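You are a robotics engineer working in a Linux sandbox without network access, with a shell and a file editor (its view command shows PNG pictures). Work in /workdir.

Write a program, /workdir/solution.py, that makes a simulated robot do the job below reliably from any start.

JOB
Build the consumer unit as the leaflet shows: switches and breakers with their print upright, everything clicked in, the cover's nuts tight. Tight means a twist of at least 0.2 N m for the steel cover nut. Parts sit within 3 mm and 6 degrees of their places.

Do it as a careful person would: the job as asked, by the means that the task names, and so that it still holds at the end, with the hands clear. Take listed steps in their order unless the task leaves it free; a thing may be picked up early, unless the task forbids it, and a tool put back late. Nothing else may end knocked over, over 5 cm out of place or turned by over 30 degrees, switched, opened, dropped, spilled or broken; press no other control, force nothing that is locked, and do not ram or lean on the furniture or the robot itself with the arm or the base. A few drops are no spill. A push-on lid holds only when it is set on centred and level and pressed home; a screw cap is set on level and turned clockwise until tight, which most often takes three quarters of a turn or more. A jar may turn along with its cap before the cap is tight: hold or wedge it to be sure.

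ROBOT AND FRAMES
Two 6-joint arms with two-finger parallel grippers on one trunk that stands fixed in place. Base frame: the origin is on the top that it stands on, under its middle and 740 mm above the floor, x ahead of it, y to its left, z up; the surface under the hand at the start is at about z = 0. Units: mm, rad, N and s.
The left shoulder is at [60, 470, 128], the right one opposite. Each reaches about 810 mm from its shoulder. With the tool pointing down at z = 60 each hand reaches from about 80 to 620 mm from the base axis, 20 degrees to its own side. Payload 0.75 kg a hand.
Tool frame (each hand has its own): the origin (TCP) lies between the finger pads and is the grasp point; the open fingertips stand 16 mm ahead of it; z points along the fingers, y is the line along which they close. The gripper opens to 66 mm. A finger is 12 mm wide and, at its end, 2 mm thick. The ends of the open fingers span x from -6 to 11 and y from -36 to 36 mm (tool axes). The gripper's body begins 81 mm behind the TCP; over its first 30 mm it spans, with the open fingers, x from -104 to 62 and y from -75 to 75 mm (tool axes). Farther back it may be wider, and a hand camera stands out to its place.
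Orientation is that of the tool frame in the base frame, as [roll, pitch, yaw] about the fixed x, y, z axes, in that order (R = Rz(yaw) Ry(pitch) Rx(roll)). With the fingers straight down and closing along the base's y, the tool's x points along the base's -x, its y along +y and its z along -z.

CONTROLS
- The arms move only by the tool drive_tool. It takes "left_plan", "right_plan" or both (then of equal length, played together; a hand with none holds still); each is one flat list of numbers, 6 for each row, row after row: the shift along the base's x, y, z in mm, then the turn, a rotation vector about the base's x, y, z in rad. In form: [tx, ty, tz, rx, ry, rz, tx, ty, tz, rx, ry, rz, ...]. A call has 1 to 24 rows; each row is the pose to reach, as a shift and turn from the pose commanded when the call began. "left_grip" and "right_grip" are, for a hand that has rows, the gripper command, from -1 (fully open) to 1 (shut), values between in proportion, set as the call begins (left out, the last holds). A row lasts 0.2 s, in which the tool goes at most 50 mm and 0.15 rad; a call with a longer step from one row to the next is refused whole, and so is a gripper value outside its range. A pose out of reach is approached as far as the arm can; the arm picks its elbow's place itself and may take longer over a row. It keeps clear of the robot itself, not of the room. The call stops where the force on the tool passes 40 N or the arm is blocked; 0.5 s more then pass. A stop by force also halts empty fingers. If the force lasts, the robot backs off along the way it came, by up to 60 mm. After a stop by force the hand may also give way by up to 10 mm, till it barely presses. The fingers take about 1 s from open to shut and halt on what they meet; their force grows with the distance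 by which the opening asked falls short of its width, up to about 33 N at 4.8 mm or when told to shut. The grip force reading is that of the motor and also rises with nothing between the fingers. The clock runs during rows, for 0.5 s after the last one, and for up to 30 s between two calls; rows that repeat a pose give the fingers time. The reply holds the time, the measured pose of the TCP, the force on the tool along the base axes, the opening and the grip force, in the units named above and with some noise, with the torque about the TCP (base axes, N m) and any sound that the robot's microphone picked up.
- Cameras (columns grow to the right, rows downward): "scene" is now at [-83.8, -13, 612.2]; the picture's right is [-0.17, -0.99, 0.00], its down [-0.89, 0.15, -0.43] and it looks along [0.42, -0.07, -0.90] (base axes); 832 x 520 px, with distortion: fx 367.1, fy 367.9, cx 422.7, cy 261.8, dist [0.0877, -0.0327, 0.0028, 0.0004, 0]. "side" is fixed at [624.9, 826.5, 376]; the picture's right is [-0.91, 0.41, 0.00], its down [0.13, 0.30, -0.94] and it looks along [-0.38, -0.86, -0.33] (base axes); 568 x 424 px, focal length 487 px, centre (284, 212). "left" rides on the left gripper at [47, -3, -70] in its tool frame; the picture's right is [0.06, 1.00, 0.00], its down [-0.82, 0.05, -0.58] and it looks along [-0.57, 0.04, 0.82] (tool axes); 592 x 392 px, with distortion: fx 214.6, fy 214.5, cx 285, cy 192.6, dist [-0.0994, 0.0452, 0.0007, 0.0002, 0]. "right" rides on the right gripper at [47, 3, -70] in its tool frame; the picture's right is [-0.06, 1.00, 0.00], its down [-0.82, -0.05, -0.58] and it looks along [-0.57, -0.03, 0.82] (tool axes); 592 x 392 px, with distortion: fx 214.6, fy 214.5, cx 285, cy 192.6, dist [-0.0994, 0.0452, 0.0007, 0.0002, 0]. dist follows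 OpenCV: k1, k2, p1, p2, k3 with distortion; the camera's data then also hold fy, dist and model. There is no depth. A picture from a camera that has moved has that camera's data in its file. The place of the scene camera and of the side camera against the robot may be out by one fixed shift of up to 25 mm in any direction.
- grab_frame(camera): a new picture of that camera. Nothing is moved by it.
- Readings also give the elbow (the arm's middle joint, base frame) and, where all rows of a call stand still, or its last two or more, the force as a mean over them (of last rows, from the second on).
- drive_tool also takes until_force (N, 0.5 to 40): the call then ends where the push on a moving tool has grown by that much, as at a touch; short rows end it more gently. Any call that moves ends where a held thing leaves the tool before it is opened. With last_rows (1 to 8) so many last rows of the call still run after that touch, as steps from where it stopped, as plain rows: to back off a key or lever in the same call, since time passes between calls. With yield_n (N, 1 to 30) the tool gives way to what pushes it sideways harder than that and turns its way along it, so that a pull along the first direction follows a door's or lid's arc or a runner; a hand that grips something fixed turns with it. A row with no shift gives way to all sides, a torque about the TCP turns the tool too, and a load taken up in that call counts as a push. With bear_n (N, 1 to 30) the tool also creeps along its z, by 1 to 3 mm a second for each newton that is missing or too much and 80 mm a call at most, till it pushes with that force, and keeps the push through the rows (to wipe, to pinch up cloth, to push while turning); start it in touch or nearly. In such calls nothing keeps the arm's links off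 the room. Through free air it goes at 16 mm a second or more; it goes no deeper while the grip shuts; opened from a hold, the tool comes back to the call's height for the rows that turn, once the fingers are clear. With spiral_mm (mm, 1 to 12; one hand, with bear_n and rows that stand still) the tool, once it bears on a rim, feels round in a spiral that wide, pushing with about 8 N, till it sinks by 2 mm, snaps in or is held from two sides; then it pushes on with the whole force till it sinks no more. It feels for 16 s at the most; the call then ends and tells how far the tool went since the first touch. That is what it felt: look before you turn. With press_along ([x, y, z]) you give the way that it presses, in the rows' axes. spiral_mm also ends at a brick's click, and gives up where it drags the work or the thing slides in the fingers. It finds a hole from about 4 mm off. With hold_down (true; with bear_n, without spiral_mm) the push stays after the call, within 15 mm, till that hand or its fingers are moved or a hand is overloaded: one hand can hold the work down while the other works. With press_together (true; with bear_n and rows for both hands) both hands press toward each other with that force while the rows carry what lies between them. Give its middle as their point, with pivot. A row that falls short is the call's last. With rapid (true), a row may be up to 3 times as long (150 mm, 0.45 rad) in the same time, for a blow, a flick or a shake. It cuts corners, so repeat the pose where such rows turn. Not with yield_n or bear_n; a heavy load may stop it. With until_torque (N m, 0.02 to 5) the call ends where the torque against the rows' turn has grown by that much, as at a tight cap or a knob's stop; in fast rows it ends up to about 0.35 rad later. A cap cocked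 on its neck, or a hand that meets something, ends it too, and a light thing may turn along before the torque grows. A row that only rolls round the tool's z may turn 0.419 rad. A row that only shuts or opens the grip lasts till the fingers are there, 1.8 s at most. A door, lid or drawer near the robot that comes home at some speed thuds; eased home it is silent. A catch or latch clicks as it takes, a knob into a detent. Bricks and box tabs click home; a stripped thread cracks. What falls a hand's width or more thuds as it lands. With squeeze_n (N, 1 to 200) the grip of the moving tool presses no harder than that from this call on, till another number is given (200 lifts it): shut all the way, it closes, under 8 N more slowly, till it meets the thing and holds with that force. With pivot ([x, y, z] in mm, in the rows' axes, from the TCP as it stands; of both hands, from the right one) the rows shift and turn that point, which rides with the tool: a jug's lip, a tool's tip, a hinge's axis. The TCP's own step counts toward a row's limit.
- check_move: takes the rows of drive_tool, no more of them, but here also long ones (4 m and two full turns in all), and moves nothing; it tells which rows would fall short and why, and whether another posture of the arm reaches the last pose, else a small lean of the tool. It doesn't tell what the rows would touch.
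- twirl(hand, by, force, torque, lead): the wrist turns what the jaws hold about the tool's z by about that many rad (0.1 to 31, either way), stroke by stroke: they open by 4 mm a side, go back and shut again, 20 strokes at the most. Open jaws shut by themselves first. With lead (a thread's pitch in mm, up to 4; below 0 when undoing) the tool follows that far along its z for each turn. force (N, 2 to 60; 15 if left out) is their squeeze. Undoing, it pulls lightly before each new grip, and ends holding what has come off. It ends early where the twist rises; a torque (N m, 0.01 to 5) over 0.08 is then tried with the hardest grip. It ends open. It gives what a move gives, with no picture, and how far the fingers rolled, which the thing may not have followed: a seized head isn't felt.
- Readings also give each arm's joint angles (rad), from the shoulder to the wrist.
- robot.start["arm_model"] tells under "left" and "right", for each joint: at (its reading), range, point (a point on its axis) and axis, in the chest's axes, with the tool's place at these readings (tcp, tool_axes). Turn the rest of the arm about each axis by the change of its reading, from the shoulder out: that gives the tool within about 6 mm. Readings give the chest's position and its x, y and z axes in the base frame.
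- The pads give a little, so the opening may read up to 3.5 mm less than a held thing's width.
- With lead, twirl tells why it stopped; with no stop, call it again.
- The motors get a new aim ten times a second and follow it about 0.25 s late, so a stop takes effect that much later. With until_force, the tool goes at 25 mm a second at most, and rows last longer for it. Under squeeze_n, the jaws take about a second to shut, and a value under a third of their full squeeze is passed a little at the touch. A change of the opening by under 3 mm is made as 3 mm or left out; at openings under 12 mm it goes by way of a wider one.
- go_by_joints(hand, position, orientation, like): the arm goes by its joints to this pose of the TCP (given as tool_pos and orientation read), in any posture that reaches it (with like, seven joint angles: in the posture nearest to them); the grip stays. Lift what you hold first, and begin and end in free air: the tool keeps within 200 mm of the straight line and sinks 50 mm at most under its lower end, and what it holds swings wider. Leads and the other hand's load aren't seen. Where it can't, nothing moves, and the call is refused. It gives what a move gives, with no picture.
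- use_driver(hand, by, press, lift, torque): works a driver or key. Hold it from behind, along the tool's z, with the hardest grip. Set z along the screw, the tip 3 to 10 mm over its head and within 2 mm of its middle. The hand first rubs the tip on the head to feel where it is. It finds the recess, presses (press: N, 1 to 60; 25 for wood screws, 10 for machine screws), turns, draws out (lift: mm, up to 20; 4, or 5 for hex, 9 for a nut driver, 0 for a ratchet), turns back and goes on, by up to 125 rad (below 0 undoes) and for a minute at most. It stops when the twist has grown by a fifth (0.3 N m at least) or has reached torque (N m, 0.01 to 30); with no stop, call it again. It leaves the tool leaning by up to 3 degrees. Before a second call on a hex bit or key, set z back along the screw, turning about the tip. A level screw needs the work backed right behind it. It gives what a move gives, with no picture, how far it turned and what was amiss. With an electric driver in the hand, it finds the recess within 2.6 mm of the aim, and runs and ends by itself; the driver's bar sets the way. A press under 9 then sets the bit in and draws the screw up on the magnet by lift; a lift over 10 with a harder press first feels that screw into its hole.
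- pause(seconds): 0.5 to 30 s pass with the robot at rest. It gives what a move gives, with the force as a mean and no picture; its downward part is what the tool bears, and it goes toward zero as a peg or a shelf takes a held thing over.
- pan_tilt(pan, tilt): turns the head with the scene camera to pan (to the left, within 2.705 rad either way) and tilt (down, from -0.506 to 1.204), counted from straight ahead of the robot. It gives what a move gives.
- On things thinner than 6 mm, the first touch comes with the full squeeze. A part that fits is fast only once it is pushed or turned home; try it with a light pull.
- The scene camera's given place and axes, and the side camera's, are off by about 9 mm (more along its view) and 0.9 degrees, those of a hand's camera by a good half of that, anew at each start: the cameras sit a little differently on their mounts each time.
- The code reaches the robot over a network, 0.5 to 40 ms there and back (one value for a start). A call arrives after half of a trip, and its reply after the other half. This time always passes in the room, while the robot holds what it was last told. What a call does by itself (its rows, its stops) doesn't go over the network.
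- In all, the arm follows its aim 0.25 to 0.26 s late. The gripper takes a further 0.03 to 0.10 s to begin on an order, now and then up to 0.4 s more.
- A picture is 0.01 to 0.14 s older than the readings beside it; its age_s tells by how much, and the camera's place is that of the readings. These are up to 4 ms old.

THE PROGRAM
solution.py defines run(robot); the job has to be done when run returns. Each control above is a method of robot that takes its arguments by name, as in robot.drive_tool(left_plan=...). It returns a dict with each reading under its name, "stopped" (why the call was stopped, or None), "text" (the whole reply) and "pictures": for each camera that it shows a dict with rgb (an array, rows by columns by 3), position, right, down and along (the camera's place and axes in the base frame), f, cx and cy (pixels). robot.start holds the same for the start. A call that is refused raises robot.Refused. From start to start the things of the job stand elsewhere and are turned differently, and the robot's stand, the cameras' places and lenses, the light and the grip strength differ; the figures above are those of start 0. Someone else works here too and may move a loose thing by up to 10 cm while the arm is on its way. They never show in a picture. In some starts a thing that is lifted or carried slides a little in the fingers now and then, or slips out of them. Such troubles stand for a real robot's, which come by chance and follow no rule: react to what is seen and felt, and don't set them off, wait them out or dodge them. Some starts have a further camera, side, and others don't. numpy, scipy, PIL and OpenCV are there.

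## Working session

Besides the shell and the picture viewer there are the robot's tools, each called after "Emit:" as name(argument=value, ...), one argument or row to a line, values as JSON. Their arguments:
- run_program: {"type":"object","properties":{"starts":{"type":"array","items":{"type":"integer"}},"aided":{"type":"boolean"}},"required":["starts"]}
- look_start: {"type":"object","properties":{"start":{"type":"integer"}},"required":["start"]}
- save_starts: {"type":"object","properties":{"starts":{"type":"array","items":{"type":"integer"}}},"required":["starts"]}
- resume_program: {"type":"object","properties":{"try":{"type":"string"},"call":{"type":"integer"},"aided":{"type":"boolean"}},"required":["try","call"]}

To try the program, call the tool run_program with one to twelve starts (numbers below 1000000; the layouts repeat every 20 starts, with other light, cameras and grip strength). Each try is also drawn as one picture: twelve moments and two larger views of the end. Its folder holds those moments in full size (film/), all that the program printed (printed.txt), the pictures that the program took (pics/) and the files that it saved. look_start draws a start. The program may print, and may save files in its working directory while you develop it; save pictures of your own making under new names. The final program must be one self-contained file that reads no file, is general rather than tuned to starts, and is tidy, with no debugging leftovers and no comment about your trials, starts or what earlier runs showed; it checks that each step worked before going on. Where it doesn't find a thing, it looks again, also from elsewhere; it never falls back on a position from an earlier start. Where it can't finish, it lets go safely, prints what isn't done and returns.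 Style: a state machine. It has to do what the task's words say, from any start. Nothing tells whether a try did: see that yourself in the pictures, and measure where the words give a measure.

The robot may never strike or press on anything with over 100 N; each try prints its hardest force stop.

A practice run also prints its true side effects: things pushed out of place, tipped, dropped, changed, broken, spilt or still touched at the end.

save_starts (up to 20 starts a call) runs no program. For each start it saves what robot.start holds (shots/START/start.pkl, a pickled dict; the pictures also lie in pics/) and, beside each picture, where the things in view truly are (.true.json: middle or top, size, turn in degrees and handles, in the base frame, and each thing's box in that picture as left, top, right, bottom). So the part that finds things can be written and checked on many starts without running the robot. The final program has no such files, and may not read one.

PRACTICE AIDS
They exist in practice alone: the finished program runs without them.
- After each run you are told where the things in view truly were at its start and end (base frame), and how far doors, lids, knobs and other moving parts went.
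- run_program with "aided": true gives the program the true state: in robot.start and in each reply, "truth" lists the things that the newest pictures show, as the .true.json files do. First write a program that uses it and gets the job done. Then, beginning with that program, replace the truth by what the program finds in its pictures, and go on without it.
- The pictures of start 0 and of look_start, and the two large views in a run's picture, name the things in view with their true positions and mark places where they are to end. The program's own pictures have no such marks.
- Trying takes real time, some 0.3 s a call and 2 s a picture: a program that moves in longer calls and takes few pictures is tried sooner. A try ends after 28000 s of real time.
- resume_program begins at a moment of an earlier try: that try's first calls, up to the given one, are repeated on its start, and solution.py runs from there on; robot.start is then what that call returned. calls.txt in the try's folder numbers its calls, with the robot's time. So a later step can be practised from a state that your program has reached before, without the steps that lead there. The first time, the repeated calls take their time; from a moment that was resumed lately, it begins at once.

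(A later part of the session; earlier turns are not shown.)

```bash
cd /workdir && cat runs/032_start256/printed.txt | tail -n 20; echo; tail -n 70 runs/032_start256/calls.txt | cut -c1-200
```

```text
Setback at 512 s: the right arm stopped: stopped in row 6 (right hand): the held thing left the tool; the commanded pose is now the measured one
Setback at 1330 s: the fingers have slipped off the nut
Setback at 1578 s: the fingers have slipped off the nut
Setback at 1692 s: the right arm stopped: stopped in row 8 (right hand): the force on the tool passed its limit at 53 N (the readings are from after the stop); the commanded pose is now the measured one
Not done: a part has come out of its latch

1118 1638.1 s drive_tool
1119 1639.2 s drive_tool
1120 1640.1 s drive_tool
1121 1640.8 s go_by_joints
1122 1641.9 s drive_tool
1123 1642.9 s drive_tool
1124 1645.0 s drive_tool
1125 1645.0 s grab_frame
1126 1650.3 s drive_tool
1127 1650.3 s grab_frame
1128 1651.5 s drive_tool
1129 1653.1 s drive_tool
1130 1653.1 s grab_frame
1131 1654.7 s drive_tool
1132 1654.7 s grab_frame
1133 1655.8 s drive_tool
1134 1657.5 s drive_tool
1135 1658.6 s drive_tool
1136 1659.7 s drive_tool
1137 1660.8 s drive_tool
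1138 1661.9 s drive_tool
1139 1662.6 s go_by_joints
1140 1663.7 s drive_tool
1141 1664.7 s drive_tool
1142 1666.8 s drive_tool
1143 1666.8 s grab_frame
1144 1688.3 s drive_tool
1145 1688.3 s grab_frame
1146 1690.1 s drive_tool
1147 1692.1 s drive_tool
1148 1692.8 s go_by_joints
1149 1695.6 s drive_tool
1150 1704.1 s drive_tool
1151 1704.1 s grab_frame
1152 1705.6 s drive_tool
1153 1707.2 s drive_tool
1154 1707.2 s grab_frame
1155 1709.0 s drive_tool
1156 1709.0 s grab_frame
1157 1710.2 s drive_tool
1158 1711.1 s drive_tool
1159 1712.0 s drive_tool
1160 1713.7 s drive_tool
1161 1714.8 s drive_tool
1162 1716.0 s drive_tool
1163 1717.2 s drive_tool
1164 1718.1 s drive_tool
1165 1718.9 s go_by_joints
1166 1720.0 s drive_tool
1167 1720.9 s drive_tool
1168 1723.1 s drive_tool
1169 1723.1 s grab_frame
1170 1729.1 s drive_tool
1171 1729.2 s grab_frame
1172 1730.5 s drive_tool
1173 1732.0 s drive_tool
1174 1732.1 s grab_frame
1175 1734.0 s drive_tool
1176 1734.1 s grab_frame
1177 1735.7 s drive_tool
1178 1736.8 s drive_tool
1179 1738.0 s drive_tool
1180 1739.1 s drive_tool
1181 1740.3 s drive_tool
1182 1741.0 s go_by_joints
1183 1742.2 s drive_tool
1184 1743.1 s drive_tool
1185 1745.2 s drive_tool
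1186 1745.3 s grab_frame
1187 1751.1 s drive_tool
```

```bash
cd /workdir && cat src/j_job.py
```

```text
# ---------------------------------------------------------------- the job

HEAD_AIMS = ((0.0, 1.0), (0.3, 0.95), (-0.3, 0.95))
SWEEP = np.array([(x, y, 0) for y in (0, 230, -230, 420, -420) for x in (380, 200, 550)])
PRESSES = (20, 28, 35, 46)
WRIST_ANGLES = np.linspace(-2.78, 2.78, 33)
NUT_OPENING, NUT_PITCH, TIGHT = 32.5, 1.0, 0.42
ALONG_STUD = spread((1.5, 1.5, 4), 1.5)
PATIENCE = 130


class Job:
    """The state machine: each state is a method that does one thing and returns the next state.

    spent counts the states that the step at hand has gone through, and reopened the times that a
    built-in part has been pressed again. reviewed holds the parts inspected since the last search,
    and unswept the spots that this search has yet to look at.
    """

    def __init__(self, robot):
        self.scene = Scene()
        self.rig = Rig(robot, self.scene)
        self.part = self.in_the_way = self.move = self.stroke = None
        self.seating = self.tight = False
        self.last_seen, self.unswept = TABLE.mean(0), []
        self.spent, self.reopened, self.reviewed = collections.Counter(), collections.Counter(), set()

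    def run(self):
        state = self.prepare
        while state:
            self.spent[state.__name__] += 1
            if self.spent.total() > PATIENCE or self.spent['prepare'] > 6 or self.spent['search'] > 6:
                state = self.give_up
            try:
                state = state()
            except (Setback, np.linalg.LinAlgError) as setback:
                print(f'Setback at {self.rig.time:.0f} s: {setback}')
                state = self.recover

    @property
    def wanted(self):
        return self.scene.steps[0][0]

    @property
    def holder(self):
        return next((arm for arm in self.rig.arms if arm.held), None)

    @property
    def clicked(self):
        """Whether the part is at its seat and was heard to click in."""
        return self.seating and self.part.kind.entry.clicks and self.rig.heard_click

    @property
    def on_stud(self):
        """Whether the part is a nut that no hand carries and that may have caught the thread."""
        return self.part.kind is NUT and not self.holder and self.is_in(self.part)

    @property
    def stays(self):
        """Whether the part must not be lifted."""
        return self.on_stud or self.part in self.reopened

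    # Finding things

    def prepare(self):
        """Clears the head's view, and finds the mat, the base and the parts in it."""
        scene = self.scene
        for arm in self.rig.arms:
            arm.jump(arm.home)
        view = self.rig.overview(HEAD_AIMS[(self.spent['prepare'] - 1) % len(HEAD_AIMS)])
        if not scene.bench and (sighting := view.find_bench()):
            scene.bench = view.adopt(sighting)
        if not scene.bench or not (sighting := next(view.find([BASE], TABLE.mean(0), 620), None)):
            return self.prepare
        scene.base = view.adopt(sighting)
        view.take_stock(TABLE.mean(0), 620, False)
        return self.choose

    def calibrate(self):
        """Lets a hand find its fingers and the base, which ties its camera and its arm to the rest."""
        arm, base = next(arm for arm in self.rig.arms if not arm.calibrated), self.scene.base
        for distance in (190, 150, 220):
            self.rig.aim_at(base.middle - 30 * UP, distance, [arm])
            if self.rig.look(arm).track(base):
                arm.calibrated = True
                return self.choose
        raise Setback(f'the {arm.side} hand does not see the base')

    def survey(self):
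        """Looks from the head for what has been moved, or is still missing."""
        scene = self.scene
        if not self.holder and any(scene.missing(kind) > 0 for kind, _ in scene.steps) or self.spent['recover'] > 1:
            self.rig.park()
        view = self.rig.overview()
        for thing in scene.things:
            if not thing.parent and (view.surface(thing).match < 0.7 or thing is scene.base and self.spent['recover']):
                view.follow_up(thing)
        view.take_stock(TABLE.mean(0), 620, True)
        return self.plan if self.holder else self.choose

    def choose(self):
        """Takes a part for the next step, leaving its like to the last seat of that kind; else one that may be it."""
        scene = self.scene
        if not all(arm.calibrated for arm in self.rig.arms):
            return self.calibrate
        self.in_the_way = None
        parts = [part for part in scene.parts if part.kind is self.wanted] or [
            part for part in scene.parts if part.kind in FAMILY[self.wanted] and part not in self.reviewed
            and (scene.missing(part.kind) < 0 or self.spent['search'] > 1)]
        if all(part.misses > 1 + self.spent['search'] for part in parts):
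            return self.sweep if self.unswept else self.search
        seats = [scene.base.pose @ seat for kind, seat in scene.steps if kind is self.wanted]
        self.part = min(parts, key=lambda part: (not self.is_in(part), part.misses // 2,
                                                 part.middle @ (seats[-1] - seats[0])[:3, 3]))
        return self.plan if self.part.parent else self.inspect

    def search(self):
        """Looks for a missing part, in turn from the head and with the hands."""
        self.reviewed.clear()
        if self.spent['search'] % 2:
            self.rig.park()
            self.rig.overview().take_stock(TABLE.mean(0), 620, True)
            return self.choose
        last = np.append(self.last_seen[:2], 0)
        self.unswept = [last, *sorted(SWEEP, key=lambda spot: norm(spot - last))]
        return self.look_in

    def look_in(self):
        """Looks whether a missing part has fallen into its seat."""
        scene, rig, (kind, local) = self.scene, self.rig, self.scene.steps[0]
        if not any(map(self.is_in, scene.parts)):
            view = rig.look(rig.aim_at(apply(scene.base.pose, local[:3, 3]), 130, rig.arms))
            view.follow_up(scene.base)
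            seat = scene.base.pose @ local
            sighting = Sighting(view, kind, shifted(seat, 3 * UP), spread(5, 10), view.placed(), tries=3)
            if sighting.good and sighting.fit.match > 0.8 and sighting.pose[2, 3] > seat[2, 3] - 7:
                scene.parts.append(view.adopt(sighting))
        return self.choose if self.unswept else self.survey

    def sweep(self):
        """Lets the hands look over the table, spot by spot, till a missing part turns up."""
        missing = self.scene.missing(self.wanted)
        while self.unswept and self.scene.missing(self.wanted) >= missing:
            spot = self.unswept.pop(0)
            self.rig.look(self.rig.aim_at(spot, 160, self.rig.arms)).take_stock(spot, 170, True)
        return self.choose

    def inspect(self):
        """Has a close look at the part and at what stands round it, and more looks if that leaves doubt."""
        part, scene = self.part, self.scene
        arm = self.rig.aim_at(part.middle, 65 + 0.7 * part.kind.shape.radius, self.rig.arms,
                              functools.partial(scene.blindness, part))
        view, eye = self.rig.look(arm), arm.camera.pose[:3, 3]
        part.vantages.append(eye)
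        self.reviewed.add(part)
        if not view.find_again(part, 20) and not view.find_again(part, 130):
            if len(part.vantages) % 2:
                return self.inspect
            self.lose(part)
            return self.choose
        for other in scene.things:
            if other is not part and norm(other.middle - part.middle) < 70 + other.kind.shape.radius:
                view.follow_up(other)
        if part.untold(eye) > 0.12 and len(part.vantages) % 3:
            return self.inspect
        return self.plan

    def lose(self, part):
        self.last_seen = part.middle
        self.scene.parts.remove(part)

    # Moving a part

    def next_move(self, seat):
        setbacks = self.spent['recover'] + self.part.misses // 2 + self.spent['set_down'] // 4
        for least in (1.0, -1.5):
            if move := Planner(self.scene, self.rig.arms, self.part, seat, least, setbacks, self.stays).next_move():
                return move
        return None

    def plan(self):
        """Finds the next move toward the seat; for a wrong part in the hand, or one in the way, toward a free spot."""
        part = self.part
        if part.kind is not self.wanted and not self.holder and part is not self.in_the_way:
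            return self.choose
        self.move = self.next_move(self.scene.steps[0][1] if part.kind is self.wanted else None)
        if self.move:
            return getattr(self, self.move.action)
        if self.holder or self.stays or part is self.in_the_way:
            raise Setback(f'no way was found to move the {part.kind.name}')
        return self.make_room

    def make_room(self):
        """For a part that can't be gripped, in turn: has another look, moves a neighbour, and pushes the part clear."""
        beads = apply(self.part.pose, self.part.kind.beads)
        gaps = {other: other.kind.shape.distance(apply(inverse(other.pose), beads)).min()
                for other in self.scene.parts if other is not self.part}
        near = sorted((other for other in gaps if gaps[other] < 50), key=gaps.get)
        rounds, turn = divmod(self.spent['make_room'], 3)
        if turn == 2 and near:
            self.part = self.in_the_way = near[rounds % len(near)]
            return self.inspect
        self.move = None if turn == 1 else shove_for(self.scene, self.rig.arms, self.part)
        if not self.move:
            raise Setback(f'no way was found to move the {self.part.kind.name}')
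        return self.shove

    def shove(self):
        """Pushes the part a little way with the shut fingers."""
        (_, arm, grip, way_in, _), part = self.move, self.part
        self.rig.travel(arm, way_in.path[-1])
        arm.jaws(0)
        if self.spot(arm):
            tool = part.pose @ grip.tool
            push = SHOVE * unit(tool[:3, 1] * (1, 1, 0))
            arm.glide([shifted(tool, 4 * UP)])
            arm.align(arm.tool, shifted(tool, 4 * UP), sizes((2, 2, 1), 3), 3)
            part.put(shifted(part.pose, 0.7 * push), spread((8, 8, 1), (1, 1, 10)))
            arm.glide([tool, shifted(tool, push)], 4, False)
            arm.glide([shifted(tool, push / 2 + 50 * UP)], 8, False)
        return self.inspect

    def pick(self):
        (_, arm, grip, station, _), part, rig = self.move, self.part, self.rig
        part.local = part.local @ inverse(part.pose) @ station.at
        rig.travel(arm, station.empty.path[-1])
        if self.on_stud:
            return self.regrip
        part.misses += 1
        if not self.spot(arm) and not self.stays:
            return self.inspect
        station = Station(rig.room(arm, part), arm.side, part.kind, part.pose, grip, station.least - 1, not self.stays)
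        if np.isinf(station.cost) or self.on_stud:
            return self.plan
        if not self.scene.over_base(part.kind, part.pose):
            part.came_from = part.pose
        self.grasp(arm, grip, station.opening)
        if self.stays or self.is_in(part) and np.isfinite(grip.seating):
            self.move, self.seating = self.move._replace(station=station), True
            return self.regrip if part.kind is NUT else self.press
        arm.follow(np.vstack([arm.q, station.laden.path[1:]]), 12)
        self.watch(arm)
        return self.plan

    def spot(self, arm):
        """Measures the part from a hand, with the base if it is in there, and tells whether it showed."""
        view = self.rig.look(arm)
        if self.scene.over_base(self.part.kind, self.part.pose):
            self.scene.base.loosen(spread((1, 1, 0), (0, 0, 0.4)))
            view.track(self.scene.base, NUDGE)
        return view.track(self.part, ALONG_STUD if self.on_stud else spread(4, 8) if self.part.parent else NUDGE)

    def grasp(self, arm, grip, opening):
        """Brings the open fingers round the part, under the camera's eye, and shuts them."""
        part, tool = self.part, grip.tool
        before = shifted(tool, -(reach_in(part.kind, tool) + 4) * tool[:3, 2])
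        arm.jaws(opening)
        arm.glide([part.pose @ before])
        if not self.rig.look(arm).track(part, NUDGE):
            raise Setback(f'the {part.kind.name} is not where it was')
        arm.align(arm.tool, part.pose @ before, sizes((2.5, 1.5, 4), 2.5), 3)
        arm.glide([part.pose @ shifted(tool, -3 * tool[:3, 2])])
        self.rig.look(arm).track(part, NUDGE)
        arm.align(arm.tool, part.pose @ tool, sizes((1.0, 1.2, 1.3), 1.5))
        arm.jaws(0)
        if not -4.5 < arm.opening - grip.width < 3:
            raise Setback(f'the fingers shut to {arm.opening} mm on the {part.kind.name}')
        held = inverse(arm.tool.pose) @ part.pose
        held = pose(rot_between(held[:3, :3] @ tool[:3, 1], Y)) @ shifted(held, -Y * apply(held, tool[:3, 3])[1])
        self.rig.other(arm).held = None
        part.put(held, spread((1.5, 0.5, 1.5), (1.5, 4, 1.5)), arm.tool)
        arm.held, arm.grip, part.misses = part, grip, 0

    def watch(self, arm):
        """Checks that the part is still in the fingers, measures how it sits there, and returns the view."""
        part, view = arm.held, self.rig.look(arm)
        about_tips = lever(part.local[:3, 3] - TIP)
        part.loosen(about_tips @ spread((0.5, 0.1, 0.5), (0.3, 1.5, 0.3)) @ about_tips.T)
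        if arm.emptied:
            raise Setback(f'the {part.kind.name} has left the fingers')
        seen = any(view.track(part, about_tips @ spread((5, 0.5, 5), (3, swing, 3)) @ about_tips.T) for swing in (10, 30))
        part.misses = 0 if seen else part.misses + 1
        return view

    def let_go(self, arm, opening):
        """Opens the fingers and draws them off the part."""
        part = self.part
        arm.held = None
        arm.jaws(opening)
        way = Exit(self.rig.room(arm, part), arm.side, part.kind, part.pose, arm.tool.pose, arm.opening, False)
        if way.path is None:
            arm.glide([shifted(arm.tool.pose, -40 * arm.tool.pose[:3, 2])])
        else:
            arm.follow(way.path, 12)

    def set_down(self):
        (_, arm, _, station, _), part, at = self.move, self.part, self.move.station.at
        self.rig.travel(arm, station.laden.path[-1])
        self.watch(arm)
        if self.has_slid():
            return self.plan
        arm.glide([shifted(at, 6 * UP) @ inverse(part.local)])
        arm.align(part, shifted(at, 6 * UP), sizes((5, 5, 3), (1.5, 1.5, 180)), 3)
        if arm.lower(part, shifted(at, -2 * UP)) > 7:
            raise Setback(f'the {part.kind.name} does not come down')
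        part.put(*self.scene.laid(part.kind, at[:3, :3], part.middle, 3, 4))
        self.in_the_way = None
        self.let_go(arm, station.opening)
        return self.plan if self.rig.look(arm).track(part, NUDGE) else self.inspect

    def has_slid(self):
        """Whether the part sits so differently in the fingers that the planned move no longer holds."""
        return (np.abs(difference(inverse(self.part.local), self.move.grip.tool)) > sizes(4, 6)).any()

    def hand_over(self):
        giver, (_, taker, grip, _, _), part, rig = self.move.arm, self.move.taker, self.part, self.rig
        rig.travel(giver, joints_for(giver.side, self.move.station.tool))
        self.watch(giver)
        station = Station(rig.room(taker, part), taker.side, part.kind, part.pose, grip, 1.0, lifts=False)
        if np.isinf(station.cost):
            raise Setback(f'the {taker.side} hand has no room to take the {part.kind.name}')
        rig.travel(taker, station.empty.path[-1])
        if not rig.look(taker).track(part, spread(4, 8)):
            raise Setback(f'the {taker.side} hand does not see the {part.kind.name}')
        self.grasp(taker, grip, station.opening)
        self.let_go(giver, giver.grip.width + 12)
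        self.watch(taker)
        return self.plan

    # Building it in

    def seat_of(self, part):
        """The pose in the base, among those that look the same, at which a part would be seated."""
        seats, local = self.scene.steps[0][1] @ part.kind.same, inverse(self.scene.base.pose) @ part.pose
        return seats[(seats[:, :3, :3] * local[:3, :3]).sum((1, 2)).argmax()]

    def off_seat(self, part):
        """The step from its seat to where a part is, in the base's axes."""
        step = difference(inverse(self.scene.base.pose) @ part.pose, self.seat_of(part))
        return step * (1, 1, 1, 1, 1, not part.kind.round)

    def is_in(self, part):
        """Whether a part is inside what guides it to its seat."""
        step, limits = self.off_seat(part), sizes((4, 4, 99), 7) * (2 if part.kind.round else 1)
        return part.kind is self.wanted and step[2] < part.kind.entry.inside and (np.abs(step) < limits).all()

    def over_seat(self, offset):
        """The held part's pose at an offset from its seat."""
        return self.scene.base.pose @ shifted(self.seat_of(self.part), offset + X * self.part.kind.entry.aside)

    def find_seat(self, arm):
        """Measures the held part and the base in one picture, and returns the view."""
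        base, view = self.scene.base, self.watch(arm)
        base.loosen(spread((0.3, 0.3, 0), (0, 0, 0.1)))
        if not view.track(base, NUDGE):
            raise Setback('the base is not where it was')
        if self.part.misses > 1:
            arm.grip = arm.grip._replace(seating=np.inf)
        if self.part.misses:
            raise Setback(f'the {self.part.kind.name} is not made out in the fingers')
        return view

    def seat(self):
        """Brings the part over its seat, making sure once more that it is the right one and the right way round."""
        arm, part = self.move.arm, self.part
        self.rig.travel(arm, self.move.station.laden.path[-1])
        view = self.find_seat(arm)
        if part.kind.flips:
            known = view.sight(part)
            best = view.best_way_round(view.sight(part, in_doubt=True), part)
            if best.good and best.rank > known.rank + 0.15 * abs(known.rank):
                part.kind, part.local = best.kind, inverse(arm.tool.pose) @ best.pose
                arm.grip = arm.grip._replace(tool=inverse(part.local))
                return self.plan
        if self.has_slid():
            return self.plan
        aside, low = 6 * X * (part.kind in MODULES), part.kind.entry.meets + 6
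        heights = (max(self.off_seat(part)[2] - 10, low + 5), low)
        arm.glide([self.over_seat(aside + height * UP) @ inverse(part.local) for height in heights])
        self.seating, self.rig.heard_click = True, False
        return self.insert

    def insert(self):
        """Lines the part up just above what guides it in and lowers it; each new attempt aims a little differently."""
        arm, part, attempt = self.move.arm, self.part, self.spent['insert'] - 1
        entry, stray = part.kind.entry, rot_z(2.4 * attempt) @ Y * min(attempt, 1)
        for _ in range(3):
            self.find_seat(arm)
            before = arm.linkage.q
            arm.align(part, self.over_seat(stray + (entry.meets + 3) * UP), entry.tolerance)
            if norm(arm.linkage.q - before) < 0.02:
                break
        if entry.meets < 10 or arm.lower(part, self.over_seat(stray + (entry.meets - 6) * UP)) < 4:
            arm.lower(part, self.over_seat(stray - 2.5 * UP))
        self.rig.heard_click &= self.off_seat(part)[2] < 8
        if self.clicked:
            return self.press
        self.find_seat(arm)
        if not self.is_in(part) or part.kind in MODULES and self.off_seat(part)[2] > 1.8 + 0.5 * attempt:
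            return self.lift
        return self.regrip if part.kind is NUT else self.press

    def lift(self):
        """Lifts a part that did not go in, to try again; every third time it is gripped anew."""
        arm, part = self.move.arm, self.part
        arm.glide([shifted(arm.tool.pose, (part.kind.entry.meets + 4 - min(self.off_seat(part)[2], 4)) * UP)], 5, False)
        if self.spent['lift'] % 3 and np.isfinite(arm.actual_grip().seating):
            return self.insert
        arm.grip = arm.grip._replace(seating=np.inf)
        raise Setback(f'the {part.kind.name} does not go into its seat')

    def press(self):
        """Presses the part home, harder and harder till it clicks or gives way to the side.

        One that stays high is lifted out. One that only fails to click, or the cover, which may settle by itself,
        is in turn let go and lifted out.
        """
        arm, part = self.move.arm, self.part
        start, force = self.off_seat(part), 0
        for wanted in PRESSES if part.kind.entry.clicks else PRESSES[:1]:
            force += np.clip(wanted - arm.force[2], 0, 16) if force else wanted
            if self.clicked or arm.bear(force) or norm((self.off_seat(part) - start)[:2]) > 3:
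                break
        arm.bear(2)
        if self.clicked or self.stays:
            return self.release
        self.watch(arm).track(self.scene.base, NUDGE)
        high, again = self.off_seat(part)[2] > 3, self.spent['press'] % 2 == 0
        stuck = (high and again) if part.kind is COVER else (high or again and part.kind.entry.clicks)
        return self.lift if stuck else self.release

    def regrip(self):
        """Leaves the nut on its stud, turns the wrist back above it, and takes it anew, square and well down."""
        arm, part, base = self.move.arm, self.part, self.scene.base
        arm.bear(0)
        arm.held, arm.grip = None, NUT.grips[0]
        part.put(shifted(self.seat_of(part), max(self.off_seat(part)[2], 0) * UP), spread((0.4, 0.4, 1.2), 1), base)
        arm.jaws(NUT_OPENING)
        self.stroke = self.free_stroke(arm)
        arm.glide([self.round_nut(arm, 12)])
        arm.roll(self.stroke[0])
        if self.spot(arm) and not self.is_in(part):
            raise Setback('the nut is not on its stud')
        arm.align(arm.tool, self.round_nut(arm, 12), sizes((1.8, 1.8, 9), (3, 3, 180)), 2)
        arm.glide([self.round_nut(arm, 0)])
        arm.align(arm.tool, self.round_nut(arm, 0), sizes((1, 1, 1.1), (1.5, 1.5, 180)), 4)
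        arm.jaws(0)
        if not arm.emptied:
            return self.tighten
        if self.off_seat(part)[2] > 1.5:
            part.local = self.seat_of(part)
        else:
            part.put(part.pose, spread(3, 3))
        raise Setback('the fingers have missed the nut')

    def round_nut(self, arm, above):
        """The tool's pose, turned as it is but square to the stud, with the fingers round the nut or that far above."""
        seat, tool = self.scene.base.pose @ self.seat_of(self.part), arm.tool.pose
        height = self.off_seat(self.part)[2] + arm.grip.tool[2, 3] + above
        return pose(rot_between(tool[:3, 2], -seat[:3, 2]) @ tool[:3, :3], apply(seat, height * UP))

    def free_stroke(self, arm):
        """The wrist's first and last angle at which the fingers can open round the nut and keep off the switches."""
        path = np.tile(joints_for(arm.side, self.round_nut(arm, 0)), (len(WRIST_ANGLES), 1))
        path[:, 5] = WRIST_ANGLES
        gaps = self.rig.room(arm, self.part).clearance(*beads_at(arm.side, path, arm.beads()))
        return WRIST_ANGLES[gaps > min(3.5, np.median(gaps) - 0.1)][[0, -1]]

    def tighten(self):
        """Gives the nut a stroke, a slow one if it is nearly down; the wrist's torque tells when it is tight.

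        A nut that goes round and round is taken to be upside down, and lifted off.
        """
        arm, part, down = self.move.arm, self.part, self.off_seat(self.part)[2] < 3
        arm.bear(3.5)
        for angle in (self.stroke.mean(), self.stroke[1]):
            if (arm.roll(angle, 0.12 if down else 0.4, until_torque=0.2) or arm.twist > 0.3) and arm.wring(TIGHT):
                self.tight = down
                return self.release
            if arm.emptied:
                raise Setback('the fingers have slipped off the nut')
        part.local = shifted(part.local, -NUT_PITCH * np.ptp(self.stroke) / (2 * pi) * UP)
        if self.spent['tighten'] % 18:
            return self.regrip
        part.put(inverse(arm.tool.pose) @ part.pose @ NUT.flips[0], spread(1.5, 2), arm.tool)
        arm.held, arm.grip = part, Grip(inverse(part.local), arm.grip.width, np.inf)
        raise Setback('the nut does not catch the thread')

    def release(self):
        part, seat = self.part, self.seat_of(self.part)
        part.put(seat, spread(2, 3), self.scene.base)
        self.let_go(self.move.arm, NUT_OPENING - 2.5 if part.kind is NUT else self.move.station.opening)
        return self.check

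    def check(self):
        """Makes sure that the part has clicked in or is screwed down or, unless it should click, is seen in its seat."""
        part = self.part
        seen = self.spot(self.move.arm) and (np.abs(self.off_seat(part)) < sizes((3, 3, 3.5), 6)).all()
        if not (self.clicked or self.tight or part in self.reopened or seen and not part.kind.entry.clicks):
            raise Setback(f'the {part.kind.name} is not home')
        return self.tick_off

    def tick_off(self):
        """Ends a step. While a latch that has popped is still undone, the parts near where it was heard are pressed again."""
        scene, rig = self.scene, self.rig
        scene.build_in(self.part)
        self.spent.clear()
        self.reviewed.clear()
        self.unswept.clear()
        self.part, self.seating, self.tight, rig.heard_click = None, False, False, False
        for part in scene.parts:
            part.vantages.clear()
        latched = [part for part in scene.built if part.kind.entry.clicks]
        if rig.latches < len(latched) and self.reopened.total() < 6:
            self.part = min(latched, key=lambda part: 25 * self.reopened[part]
                            + norm(rig.popped_at - part.middle[:2], axis=1).min())
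            self.reopened[self.part] += 1
            scene.reopen(self.part)
            return self.plan
        return self.survey if scene.steps else self.finish

    # When things go wrong, and at the end

    def recover(self):
        """Gets the hands clear, so that the step can be taken up again from what is seen."""
        if not self.scene.base:
            return self.prepare
        done = self.clicked or self.tight or self.part in self.reopened
        if done and self.holder:
            return self.release
        if self.part and self.part.parent is self.scene.base and not self.stays:
            self.part.put(self.part.pose, spread(3, 3))
        dropped = False
        if arm := self.holder:
            arm.jaws(0)
            if dropped := arm.emptied:
                arm.held, self.unswept = None, []
                self.lose(self.part)
        for arm in sorted(self.rig.arms, key=lambda arm: bool(arm.held)):
            self.rig.withdraw(arm)
        self.seating = False
        return self.tick_off if done else self.look_in if dropped else self.survey

    def give_up(self):
        """Sets down what a hand holds, and tells what is not done."""
        for _ in range(3):
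            with contextlib.suppress(Setback):
                if self.holder:
                    self.rig.withdraw(self.holder)
                    self.move = self.next_move(None)
                    if self.move:
                        getattr(self, self.move.action)()
        with contextlib.suppress(Setback):
            if arm := self.holder:
                arm.lower(arm.held, arm.held.kind.resting(arm.held.pose[:3, :3], arm.held.middle, 0))
                self.let_go(arm, OPEN)
        print('Not done:', ', '.join(kind.name for kind, _ in self.scene.steps))
        return self.finish()

    def finish(self):
        if self.rig.latches < sum(part.kind.entry.clicks for part in self.scene.built):
            print('Not done: a part has come out of its latch')
        with contextlib.suppress(Setback):
            if self.scene.base:
                self.rig.park()
        return None


def run(robot):
    Job(robot).run()
```

```bash
cd /workdir && cat src/i_arm.py
```

```text
# ---------------------------------------------------------------- driving the arms

STIFFNESS = np.array([43, 265, 227, 78, 37, 10.4])
RUB, RUB_PER_LOAD = np.array([4.5, 3.5, 2.5, 5, 3.7, 6.7]) / 1000, np.array([0, 1.5, 2.2, 0, 0, 0]) / 1000
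AIM_NOISE = 0.0025
WOBBLE = spread(1.2, 0.35)
SUBSETS = np.array(list(itertools.product((0, 1), repeat=6)))


class Setback(Exception):
    """Something did not go as it should."""


class Lag:
    """How far an arm's joints trail their aims, by their load and by friction; learnt as they move."""

    def __init__(self):
        self.gains = np.tile([0.0, 1.0, 1.0], (6, 1))
        self.doubt = np.tile(np.diag([0.002, 0.2, 0.3]) ** 2, (6, 1, 1))

    @staticmethod
    def terms(loads, way):
        return np.column_stack([np.ones(6), -0.75 * loads / STIFFNESS, (RUB + RUB_PER_LOAD * np.abs(loads)) * way])

    def at(self, loads, way):
        return (self.terms(loads, way) * self.gains).sum(1)

    def learn(self, loads, way, lag):
        terms, surprise = self.terms(loads, way), np.clip(lag - self.at(loads, way), -0.01, 0.01)
        for j in np.flatnonzero(np.abs(way) > 0.9):
            self.doubt[j] += np.diag([0.0003, 0.005, 0.02]) ** 2
            across = self.doubt[j] @ terms[j]
            gain = across / (terms[j] @ across + AIM_NOISE ** 2)
            self.gains[j] += gain * surprise[j]
            self.doubt[j] -= np.outer(gain, across)


class Arm:
    """An arm with its gripper and camera. Its joint angles q are those that give the tool's true pose.

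    It is adrift after a stop, which leaves it unclear what it was last told.
    """

    def __init__(self, rig, side):
        belief, start = rig.scene.belief, rig.robot.start
        self.rig, self.side, self.lag = rig, side, Lag()
        self.held = self.grip = self.commanded = None
        self.calibrated = self.shut = self.adrift = False
        self.linkage = Linkage(belief, side)
        self.wobble = Frame(belief, np.eye(4), WOBBLE, self.linkage)
        self.tool = Frame(belief, np.eye(4), spread(1.2, 0.35), self.wobble)
        self.read(start)
        mount = inverse(self.reading) @ camera_pose(start['pictures'][side])
        into = lever(np.zeros(3), mount[:3, :3])
        self.camera = Camera(belief, side, mount, into @ spread((5, 5, 9), 0.5) @ into.T, self.tool)
        self.home = joints_for(side, pose(pointing(0), SHOULDERS[side] * (5, 1, 1.8)))

    @property
    def q(self):
        return joints_for(self.side, self.tool.pose)

    @property
    def emptied(self):
        """Whether the fingers have shut farther than the grip on the part allows."""
        return self.opening < self.grip.width - 5

    def read(self, reply):
        self.opening, self.force = reply[f'{self.side}_gripper_width'], np.array(reply[f'{self.side}_force'])
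        self.reading = pose(Rotation.from_euler('xyz', reply[f'{self.side}_orientation']).as_matrix(),
                            reply[f'{self.side}_tool_pos'])
        self.twist = -self.reading[:3, 2] @ reply[f'{self.side}_ft_torque']
        q = joints_for(self.side, self.reading)
        moved = norm(q - self.linkage.q)
        self.linkage.read(q)
        if moved > 0.005:
            kept = math.exp(-moved / 2)
            self.wobble.local = blend(np.eye(4), self.wobble.local, kept)
            self.wobble.belief.fade(self.wobble, kept, WOBBLE * (1 - kept ** 2) + spread(0.15, 0.05))

    def beads(self):
        hand = hand_beads(round(self.opening))
        return np.vstack([hand, carried(self.held.kind, self.held.local)]) if self.held else hand

    def shapes(self):
        posture = self.linkage.posture
        return [(HAND_SHAPE, self.tool.pose), (fingers(self.opening), self.tool.pose),
                (FOREARM_SHAPE, pose(posture.forearm, posture.elbow)),
                (UPPER_ARM_SHAPE, pose(posture.upper_arm, posture.shoulder))]

    def actual_grip(self):
        """The grip as the part truly sits in the fingers; it won't do for seating if the part has slid far."""
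        tool = inverse(self.held.local)
        slid = norm(apply(tool, TIP) - apply(self.grip.tool, TIP)) > 9 or tool[2, 2] > -0.62
        return Grip(tool, self.grip.width, np.inf if slid else self.grip.seating)

    def send(self, poses, turn=0.145, **options):
        """Commands the tool's readings through poses, a row each, and tells why it stopped short if it did."""
        rows, last = [], self.commanded
        for T in poses:
            step = difference(T, last)
            count = math.ceil(max(norm(step[:3]) / 49, norm(step[3:]) / turn, 0.5))
            rows, last = rows + [nudged(last, step * (i + 1) / count) for i in range(count)], T
        while rows:
            plan = [difference(T, self.commanded) for T in rows[:24]]
            plan = list(itertools.takewhile(lambda row: norm(row[3:]) < 2.85, plan))
            reply = self.rig.call('drive_tool', **{f'{self.side}_plan': np.ravel(plan).tolist()}, **options)
            if reply['stopped']:
                self.commanded, self.adrift = Posture(self.side, self.resting_aim()).tool, True
                return reply['stopped']
            self.commanded, rows = rows[len(plan) - 1], rows[len(plan):]
        return None

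    def resting_aim(self, way=0.0):
        """The aim that keeps the joints where they stand."""
        return self.linkage.q + self.lag.at(self.linkage.loads, way)

    def moor(self):
        """Settles what the arm was last told, if a stop has left that unclear."""
        if self.adrift:
            with contextlib.suppress(Setback):
                self.jump(joints_for(self.side, self.commanded))

    def drive(self, readings, ways, free=True):
        """Drives the joints through readings, aiming past them by their lag."""
        self.moor()
        aims = [q + self.lag.at(Posture(self.side, q).loads(), way) for q, way in zip(readings, ways)]
        if stopped := self.send(Posture(self.side, aims + aims[-1:]).tool):
            raise Setback(f'the {self.side} arm stopped: {stopped}')
        if free and not self.adrift:
            if norm(difference(Posture(self.side, readings[-1]).tool, self.reading)[:3]) > 14:
                raise Setback(f'the {self.side} arm is held up')
            self.lag.learn(self.linkage.loads, ways[-1], aims[-1] - self.linkage.q)

    def readings_for(self, tools):
        q = joints_for(self.side, tools @ inverse(self.wobble.local @ self.tool.local))
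        return q - [self.linkage.offsets(Posture(self.side, row).loads()) for row in q]

    def jump(self, q):
        """Goes straight to joint readings, which also settles what the arm was last told."""
        T, sign = Posture(self.side, q).tool, -np.sign(SHOULDERS[self.side][1])
        self.rig.call('go_by_joints', hand=self.side, position=T[:3, 3].tolist(),
                      orientation=Rotation.from_matrix(T[:3, :3]).as_euler('xyz').tolist(),
                      like=np.insert(q * (sign, 1, 1, sign, 1, sign), 2, 0).tolist())
        self.commanded, self.adrift = T, False

    def follow(self, path, pace, free=True):
        """Follows joint angles at a pace in mm a row, given for each of them, easing in and out."""
        lengths = norm(np.diff(path, axis=0) * levers(self.side, path), axis=1)
        steps = np.array([difference(B, A) for A, B in itertools.pairwise(Posture(self.side, path).tool)])
        time = np.append(0, np.cumsum(1e-6 + np.max([lengths / np.broadcast_to(pace, len(path))[1:],
                                                     norm(steps[:, :3], axis=1) / 43, norm(steps[:, 3:], axis=1) / 0.13], 0)))
        shares = np.cumsum([0.5] + [1] * max(0, math.ceil(time[-1] - 1.12)) + [0.5, 0.12])
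        rows = np.column_stack([np.interp(shares / shares[-1] * time[-1], time, q) for q in path.T])
        readings = self.readings_for(Posture(self.side, rows).tool)
        steps = np.diff([self.linkage.q, *readings], axis=0)
        steps[-1] += steps[-2]
        self.drive(readings, np.clip(steps / 0.002, -1, 1), free)

    def glide(self, goals, pace=12, free=True):
        """Moves the tool along straight lines to one pose after another."""
        line = [self.tool.pose]
        for goal in goals:
            line += [blend(line[-1], goal, share) for share in np.linspace(0, 1, 9)[1:]]
        path = joints_for(self.side, np.array(line))
        if leeway(path).min() < min(-0.15, leeway(path[0]) - 0.05):
            raise Setback(f'the {self.side} arm can not go there')
        self.follow(path, pace, free)

    def align(self, frame, goal, tolerance, tries=6):
        """Nudges a frame that rides on the tool to a pose, by the fewest joints that will do."""
        weights = lever(np.zeros(3), goal[:3, :3].T) / tolerance[:, None]
        for _ in range(tries):
            error = weights @ difference(goal, frame.pose)
            if np.abs(error).max() < 1:
                break
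            slopes = weights @ self.linkage.posture.jacobian(frame.pose[:3, 3]) * SUBSETS[1:, None]
            steps = np.linalg.solve(slopes.transpose(0, 2, 1) @ slopes + 100 * np.eye(6), (error @ slopes)[..., None])
            left = ((error - (slopes @ steps)[..., 0]) ** 2).sum(1) + (slopes ** 2).sum((1, 2)) * AIM_NOISE ** 2 / 2
            if left.min() > 0.75 * error @ error:
                break
            step = steps[left.argmin(), :, 0]
            self.drive([self.linkage.q + step], [np.sign(step)])
        return np.abs(weights @ difference(goal, frame.pose)).max()

    def lower(self, frame, goal):
        """Lowers a frame that rides on the tool to a pose till it rests on something, and tells how far short it is."""
        above = difference(frame.pose, goal)[2]
        for height in np.linspace(above, 0, math.ceil(above / 7) + 1)[1:]:
            for _ in range(2):
                self.glide([shifted(goal, height * UP) @ inverse(frame.local)], 4, False)
                if (above := difference(frame.pose, goal)[2]) < height + 4:
                    break
            else:
                break
        return above

    def bear(self, force):
        """Aims the joints, from where they stand, so that they push what the fingers hold down with a force."""
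        self.moor()
        point = self.held.middle if self.held else apply(self.tool.pose, TIP * Z)
        torques = -force * self.linkage.posture.jacobian(point)[2] / 1000
        aims = self.resting_aim(0.5 * np.tanh(torques / 0.3)) + torques / STIFFNESS
        return self.send([blend(self.commanded, Posture(self.side, aims).tool, share) for share in (0.5, 1, 1)])

    def roll(self, to, pace=0.4, **options):
        """Turns the wrist alone to an angle, and tells why it stopped short if it did."""
        start = joints_for(self.side, self.commanded)[5]
        angles = np.linspace(0, to - start, math.ceil(abs(to - start) / pace) + 1)[1:]
        return self.send([self.commanded @ pose(rot_z(angle)) for angle in angles], 0.41, **options)

    def wring(self, twist):
        """Turns the wrist on in small steps till its torque reads that much, and tells whether it came to that."""
        for _ in range(10):
            step = min((twist - self.twist) / STIFFNESS[5], 0.05) + 0.015
            self.roll(min(joints_for(self.side, self.commanded)[5] + step, 3.05))
            if self.twist > twist or self.emptied:
                break
        return self.twist > twist and not self.emptied

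    def jaws(self, opening):
        self.shut = opening == 0
        self.send([self.commanded], **{f'{self.side}_grip': 1 - 2 * min(opening, OPEN) / OPEN})


class Rig:
    """The robot's controls, with what they tell kept up to date.

    latches counts those that were heard to click in, less those that popped out again with the hands at popped_at.
    """

    def __init__(self, robot, scene):
        self.robot, self.scene, self.time = robot, scene, 0.0
        self.heard_click, self.latches, self.popped_at = False, 0, None
        self.arms = [Arm(self, side) for side in SHOULDERS]
        self.head = Camera(scene.belief, 'scene', np.eye(4), spread(16, 1))

    def call(self, control, **arguments):
        try:
            reply = getattr(self.robot, control)(**arguments)
        except self.robot.Refused as refusal:
            raise Setback(f'{control} was refused: {refusal}')
        if control != 'grab_frame':
            self.time = reply['t']
            for arm in self.arms:
                arm.read(reply)
        for sound in re.findall('snap|click|pop', ' '.join(re.findall('(?m)^heard:.*', reply['text']))):
            self.heard_click = sound != 'pop'
            self.latches += 1 if self.heard_click else -1
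            if not self.heard_click:
                self.popped_at = np.array([arm.tool.pose[:2, 3] for arm in self.arms])
        return reply

    def other(self, arm):
        return self.arms[arm is self.arms[0]]

    def room(self, arm, without=None):
        """What an arm has to keep clear of."""
        other = self.other(arm)
        return Room.of(self.scene, without or arm.held).with_arm(Posture(other.side, other.q), other.opening)

    def travel(self, arm, goal):
        """Takes an arm to joint angles by a way that keeps clear, after the other arm has made room."""
        other = self.other(arm)
        if not other.held and goal is not arm.home and norm(other.q - other.home) > 0.2:
            self.travel(other, other.home)
        room, beads = self.room(arm), arm.beads()
        corners = route(room, arm.side, arm.q, goal, beads)
        if corners is None:
            raise Setback(f'the {arm.side} arm finds no clear way')
        path = sampled(arm.side, corners, 14)
        arm.follow(path, np.clip(2 * room.clearance(*beads_at(arm.side, path, beads)) - 5, 12, 55))

    def park(self):
        for arm in self.arms:
            if norm(arm.q - arm.home) > 0.2:
                self.travel(arm, arm.home)

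    def withdraw(self, arm):
        """Takes a hand away from whatever it is near: upward with its part, or backward without it if that sticks."""
        arm.moor()
        if arm.held and self.hemmed_in(arm):
            with contextlib.suppress(Setback):
                arm.glide([shifted(arm.tool.pose, 50 * UP)], 8, False)
            if arm.adrift:
                arm.held.put(arm.held.pose, spread(5, 5))
                arm.held = None
        if not arm.held:
            if arm.shut and arm.opening > 3:
                arm.jaws(arm.opening + 10)
            for way in [-arm.tool.pose[:3, 2], UP] * self.hemmed_in(arm):
                with contextlib.suppress(Setback):
                    return arm.glide([shifted(arm.tool.pose, 50 * way)], 8, False)

    def hemmed_in(self, arm):
        return bool(self.room(arm).clearance(*beads_at(arm.side, arm.q[None], arm.beads()))[0] < 15)

    def aim_at(self, point, distance, arms, blindness=lambda eye: 0):
        """Points the handiest of these arms at a point, from a distance, and returns it."""
        tools = np.array([pose(R, point - R @ (-0.2 * distance, 0, distance)) for R in (
            pointing(facing, lean) for facing in np.arange(12) * pi / 6 for lean in (0, 0.3, 0.6, 0.9))])
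        options = []
        for arm in arms:
            q = joints_for(arm.side, tools)
            costs = strain(arm.side, tools, MAT_TOP) + 0.15 * norm(q - arm.q, axis=1)
            options += [(cost + blindness((tool @ arm.camera.local)[:3, 3]), arm, goal)
                        for cost, tool, goal in zip(costs, tools, q) if np.isfinite(cost)]
        for _, arm, goal in sorted(options, key=lambda option: option[0]):
            if Room.of(self.scene, None).clearance(*beads_at(arm.side, goal[None], hand_beads(OPEN)))[0] > 22:
                self.travel(arm, goal)
                if arm.opening < OPEN - 3:
                    arm.jaws(OPEN)
                return arm
        if distance > 300:
            raise Setback('no hand can look there')
        return self.aim_at(point, distance + 40, arms, blindness)

    def shoot(self, camera):
        return self.call('grab_frame', camera=camera.name)['pictures'][camera.name]

    def overview(self, aim=None):
        """A view from the head, after turning it to a pan and tilt if these are given."""
        if aim:
            self.call('pan_tilt', pan=aim[0], tilt=aim[1])
        shot, robot = self.shoot(self.head), [shape for arm in self.arms for shape in arm.shapes()]
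        if aim:
            self.head.put(camera_pose(shot), spread(16, 1))
            view = View(self.scene, self.head, shot, robot)
            self.head.balance(view.picture.colours(view.over_table()))
        return View(self.scene, self.head, shot, robot)

    def look(self, arm):
        """A view from a hand; until it is calibrated, its fingers and its colour cast are found in it first."""
        shot, robot = self.shoot(arm.camera), self.other(arm).shapes()
        view = View(self.scene, arm.camera, shot, robot)
        if not arm.calibrated:
            fit = find_fingers(view.picture, arm.opening, inverse(arm.camera.local))
            if fit.match > 0.6:
                view.take(arm.tool, fit)
            arm.camera.balance(view.picture.colours(view.over_table()))
            view = View(self.scene, arm.camera, shot, robot)
        into = inverse(arm.camera.local)
        view.picture.blank_out(view.picture.covered([apply(into, c) for c, _ in finger_solids(arm.opening)], 3))
        return view
```

```bash
cd /workdir && cat dev/tq.py | head -40; awk '$2>=425 && $2<=545' runs/032_start257/calls.txt | tr '\n' ';' | cut -c1-2500; echo; ls runs/032_start257/film | head -20; RUN=032 python3 dev/tq.py 4 0.66 257:470:12 
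```

```text
"""tq.py cols scale RUN:t:n ...: the last n pictures up to time t of each -> tmp/v.png"""
import sys,os,cv2; sys.path.insert(0,'/workdir/dev'); import tp
items=[]
for a in sys.argv[3:]:
    run,t,n=a.split(':'); g,p=tp.timed(run if '_' in run else os.environ.get('RUN','026')+'_start'+run)
    items+=[(f'{run[-3:]} {tt:.0f}s {os.path.basename(q)[:-4]}',cv2.imread(q)) for (k,tt),q in zip(g,p) if tt<=float(t)+.7][-int(n):]
tp.montage(items,int(sys.argv[1]),float(sys.argv[2]))
303 426.6 s drive_tool;304 426.6 s grab_frame;305 428.0 s drive_tool;306 428.9 s drive_tool;307 430.9 s drive_tool;308 432.2 s drive_tool;309 432.2 s grab_frame;310 434.3 s drive_tool;311 434.3 s grab_frame;312 435.6 s drive_tool;313 437.1 s drive_tool;314 438.9 s drive_tool;315 440.4 s drive_tool;316 440.4 s grab_frame;317 441.8 s drive_tool;318 444.5 s drive_tool;319 444.5 s grab_frame;320 446.2 s drive_tool;321 446.2 s grab_frame;322 449.9 s drive_tool;323 449.9 s grab_frame;324 451.2 s drive_tool;325 454.1 s drive_tool;326 459.1 s drive_tool;327 459.1 s grab_frame;328 464.4 s drive_tool;329 464.4 s grab_frame;330 468.0 s drive_tool;331 468.0 s grab_frame;332 470.8 s drive_tool;333 472.3 s drive_tool;334 472.3 s grab_frame;335 474.1 s drive_tool;336 475.2 s drive_tool;337 476.3 s drive_tool;338 478.1 s drive_tool;339 480.4 s drive_tool;340 480.4 s grab_frame;341 481.3 s grab_frame;342 486.9 s drive_tool;343 490.4 s drive_tool;344 491.7 s drive_tool;345 491.7 s grab_frame;346 497.8 s drive_tool;347 500.3 s drive_tool;348 500.4 s grab_frame;349 501.4 s drive_tool;350 504.9 s drive_tool;351 504.9 s grab_frame;352 505.9 s drive_tool;353 506.9 s drive_tool;354 507.8 s drive_tool;355 508.7 s drive_tool;356 512.0 s drive_tool;357 512.0 s grab_frame;358 518.0 s drive_tool;359 521.3 s drive_tool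;360 526.5 s drive_tool;361 528.1 s drive_tool;362 528.1 s grab_frame;363 533.2 s drive_tool;364 535.1 s drive_tool;365 540.3 s drive_tool;366 541.8 s drive_tool;367 541.9 s grab_frame;

00_0s.png
01_52s.png
02_120s.png
03_179s.png
04_263s.png
05_373s.png
06_512s.png
07_569s.png
08_625s.png
09_680s.png
10_762s.png
11_803s.png
```

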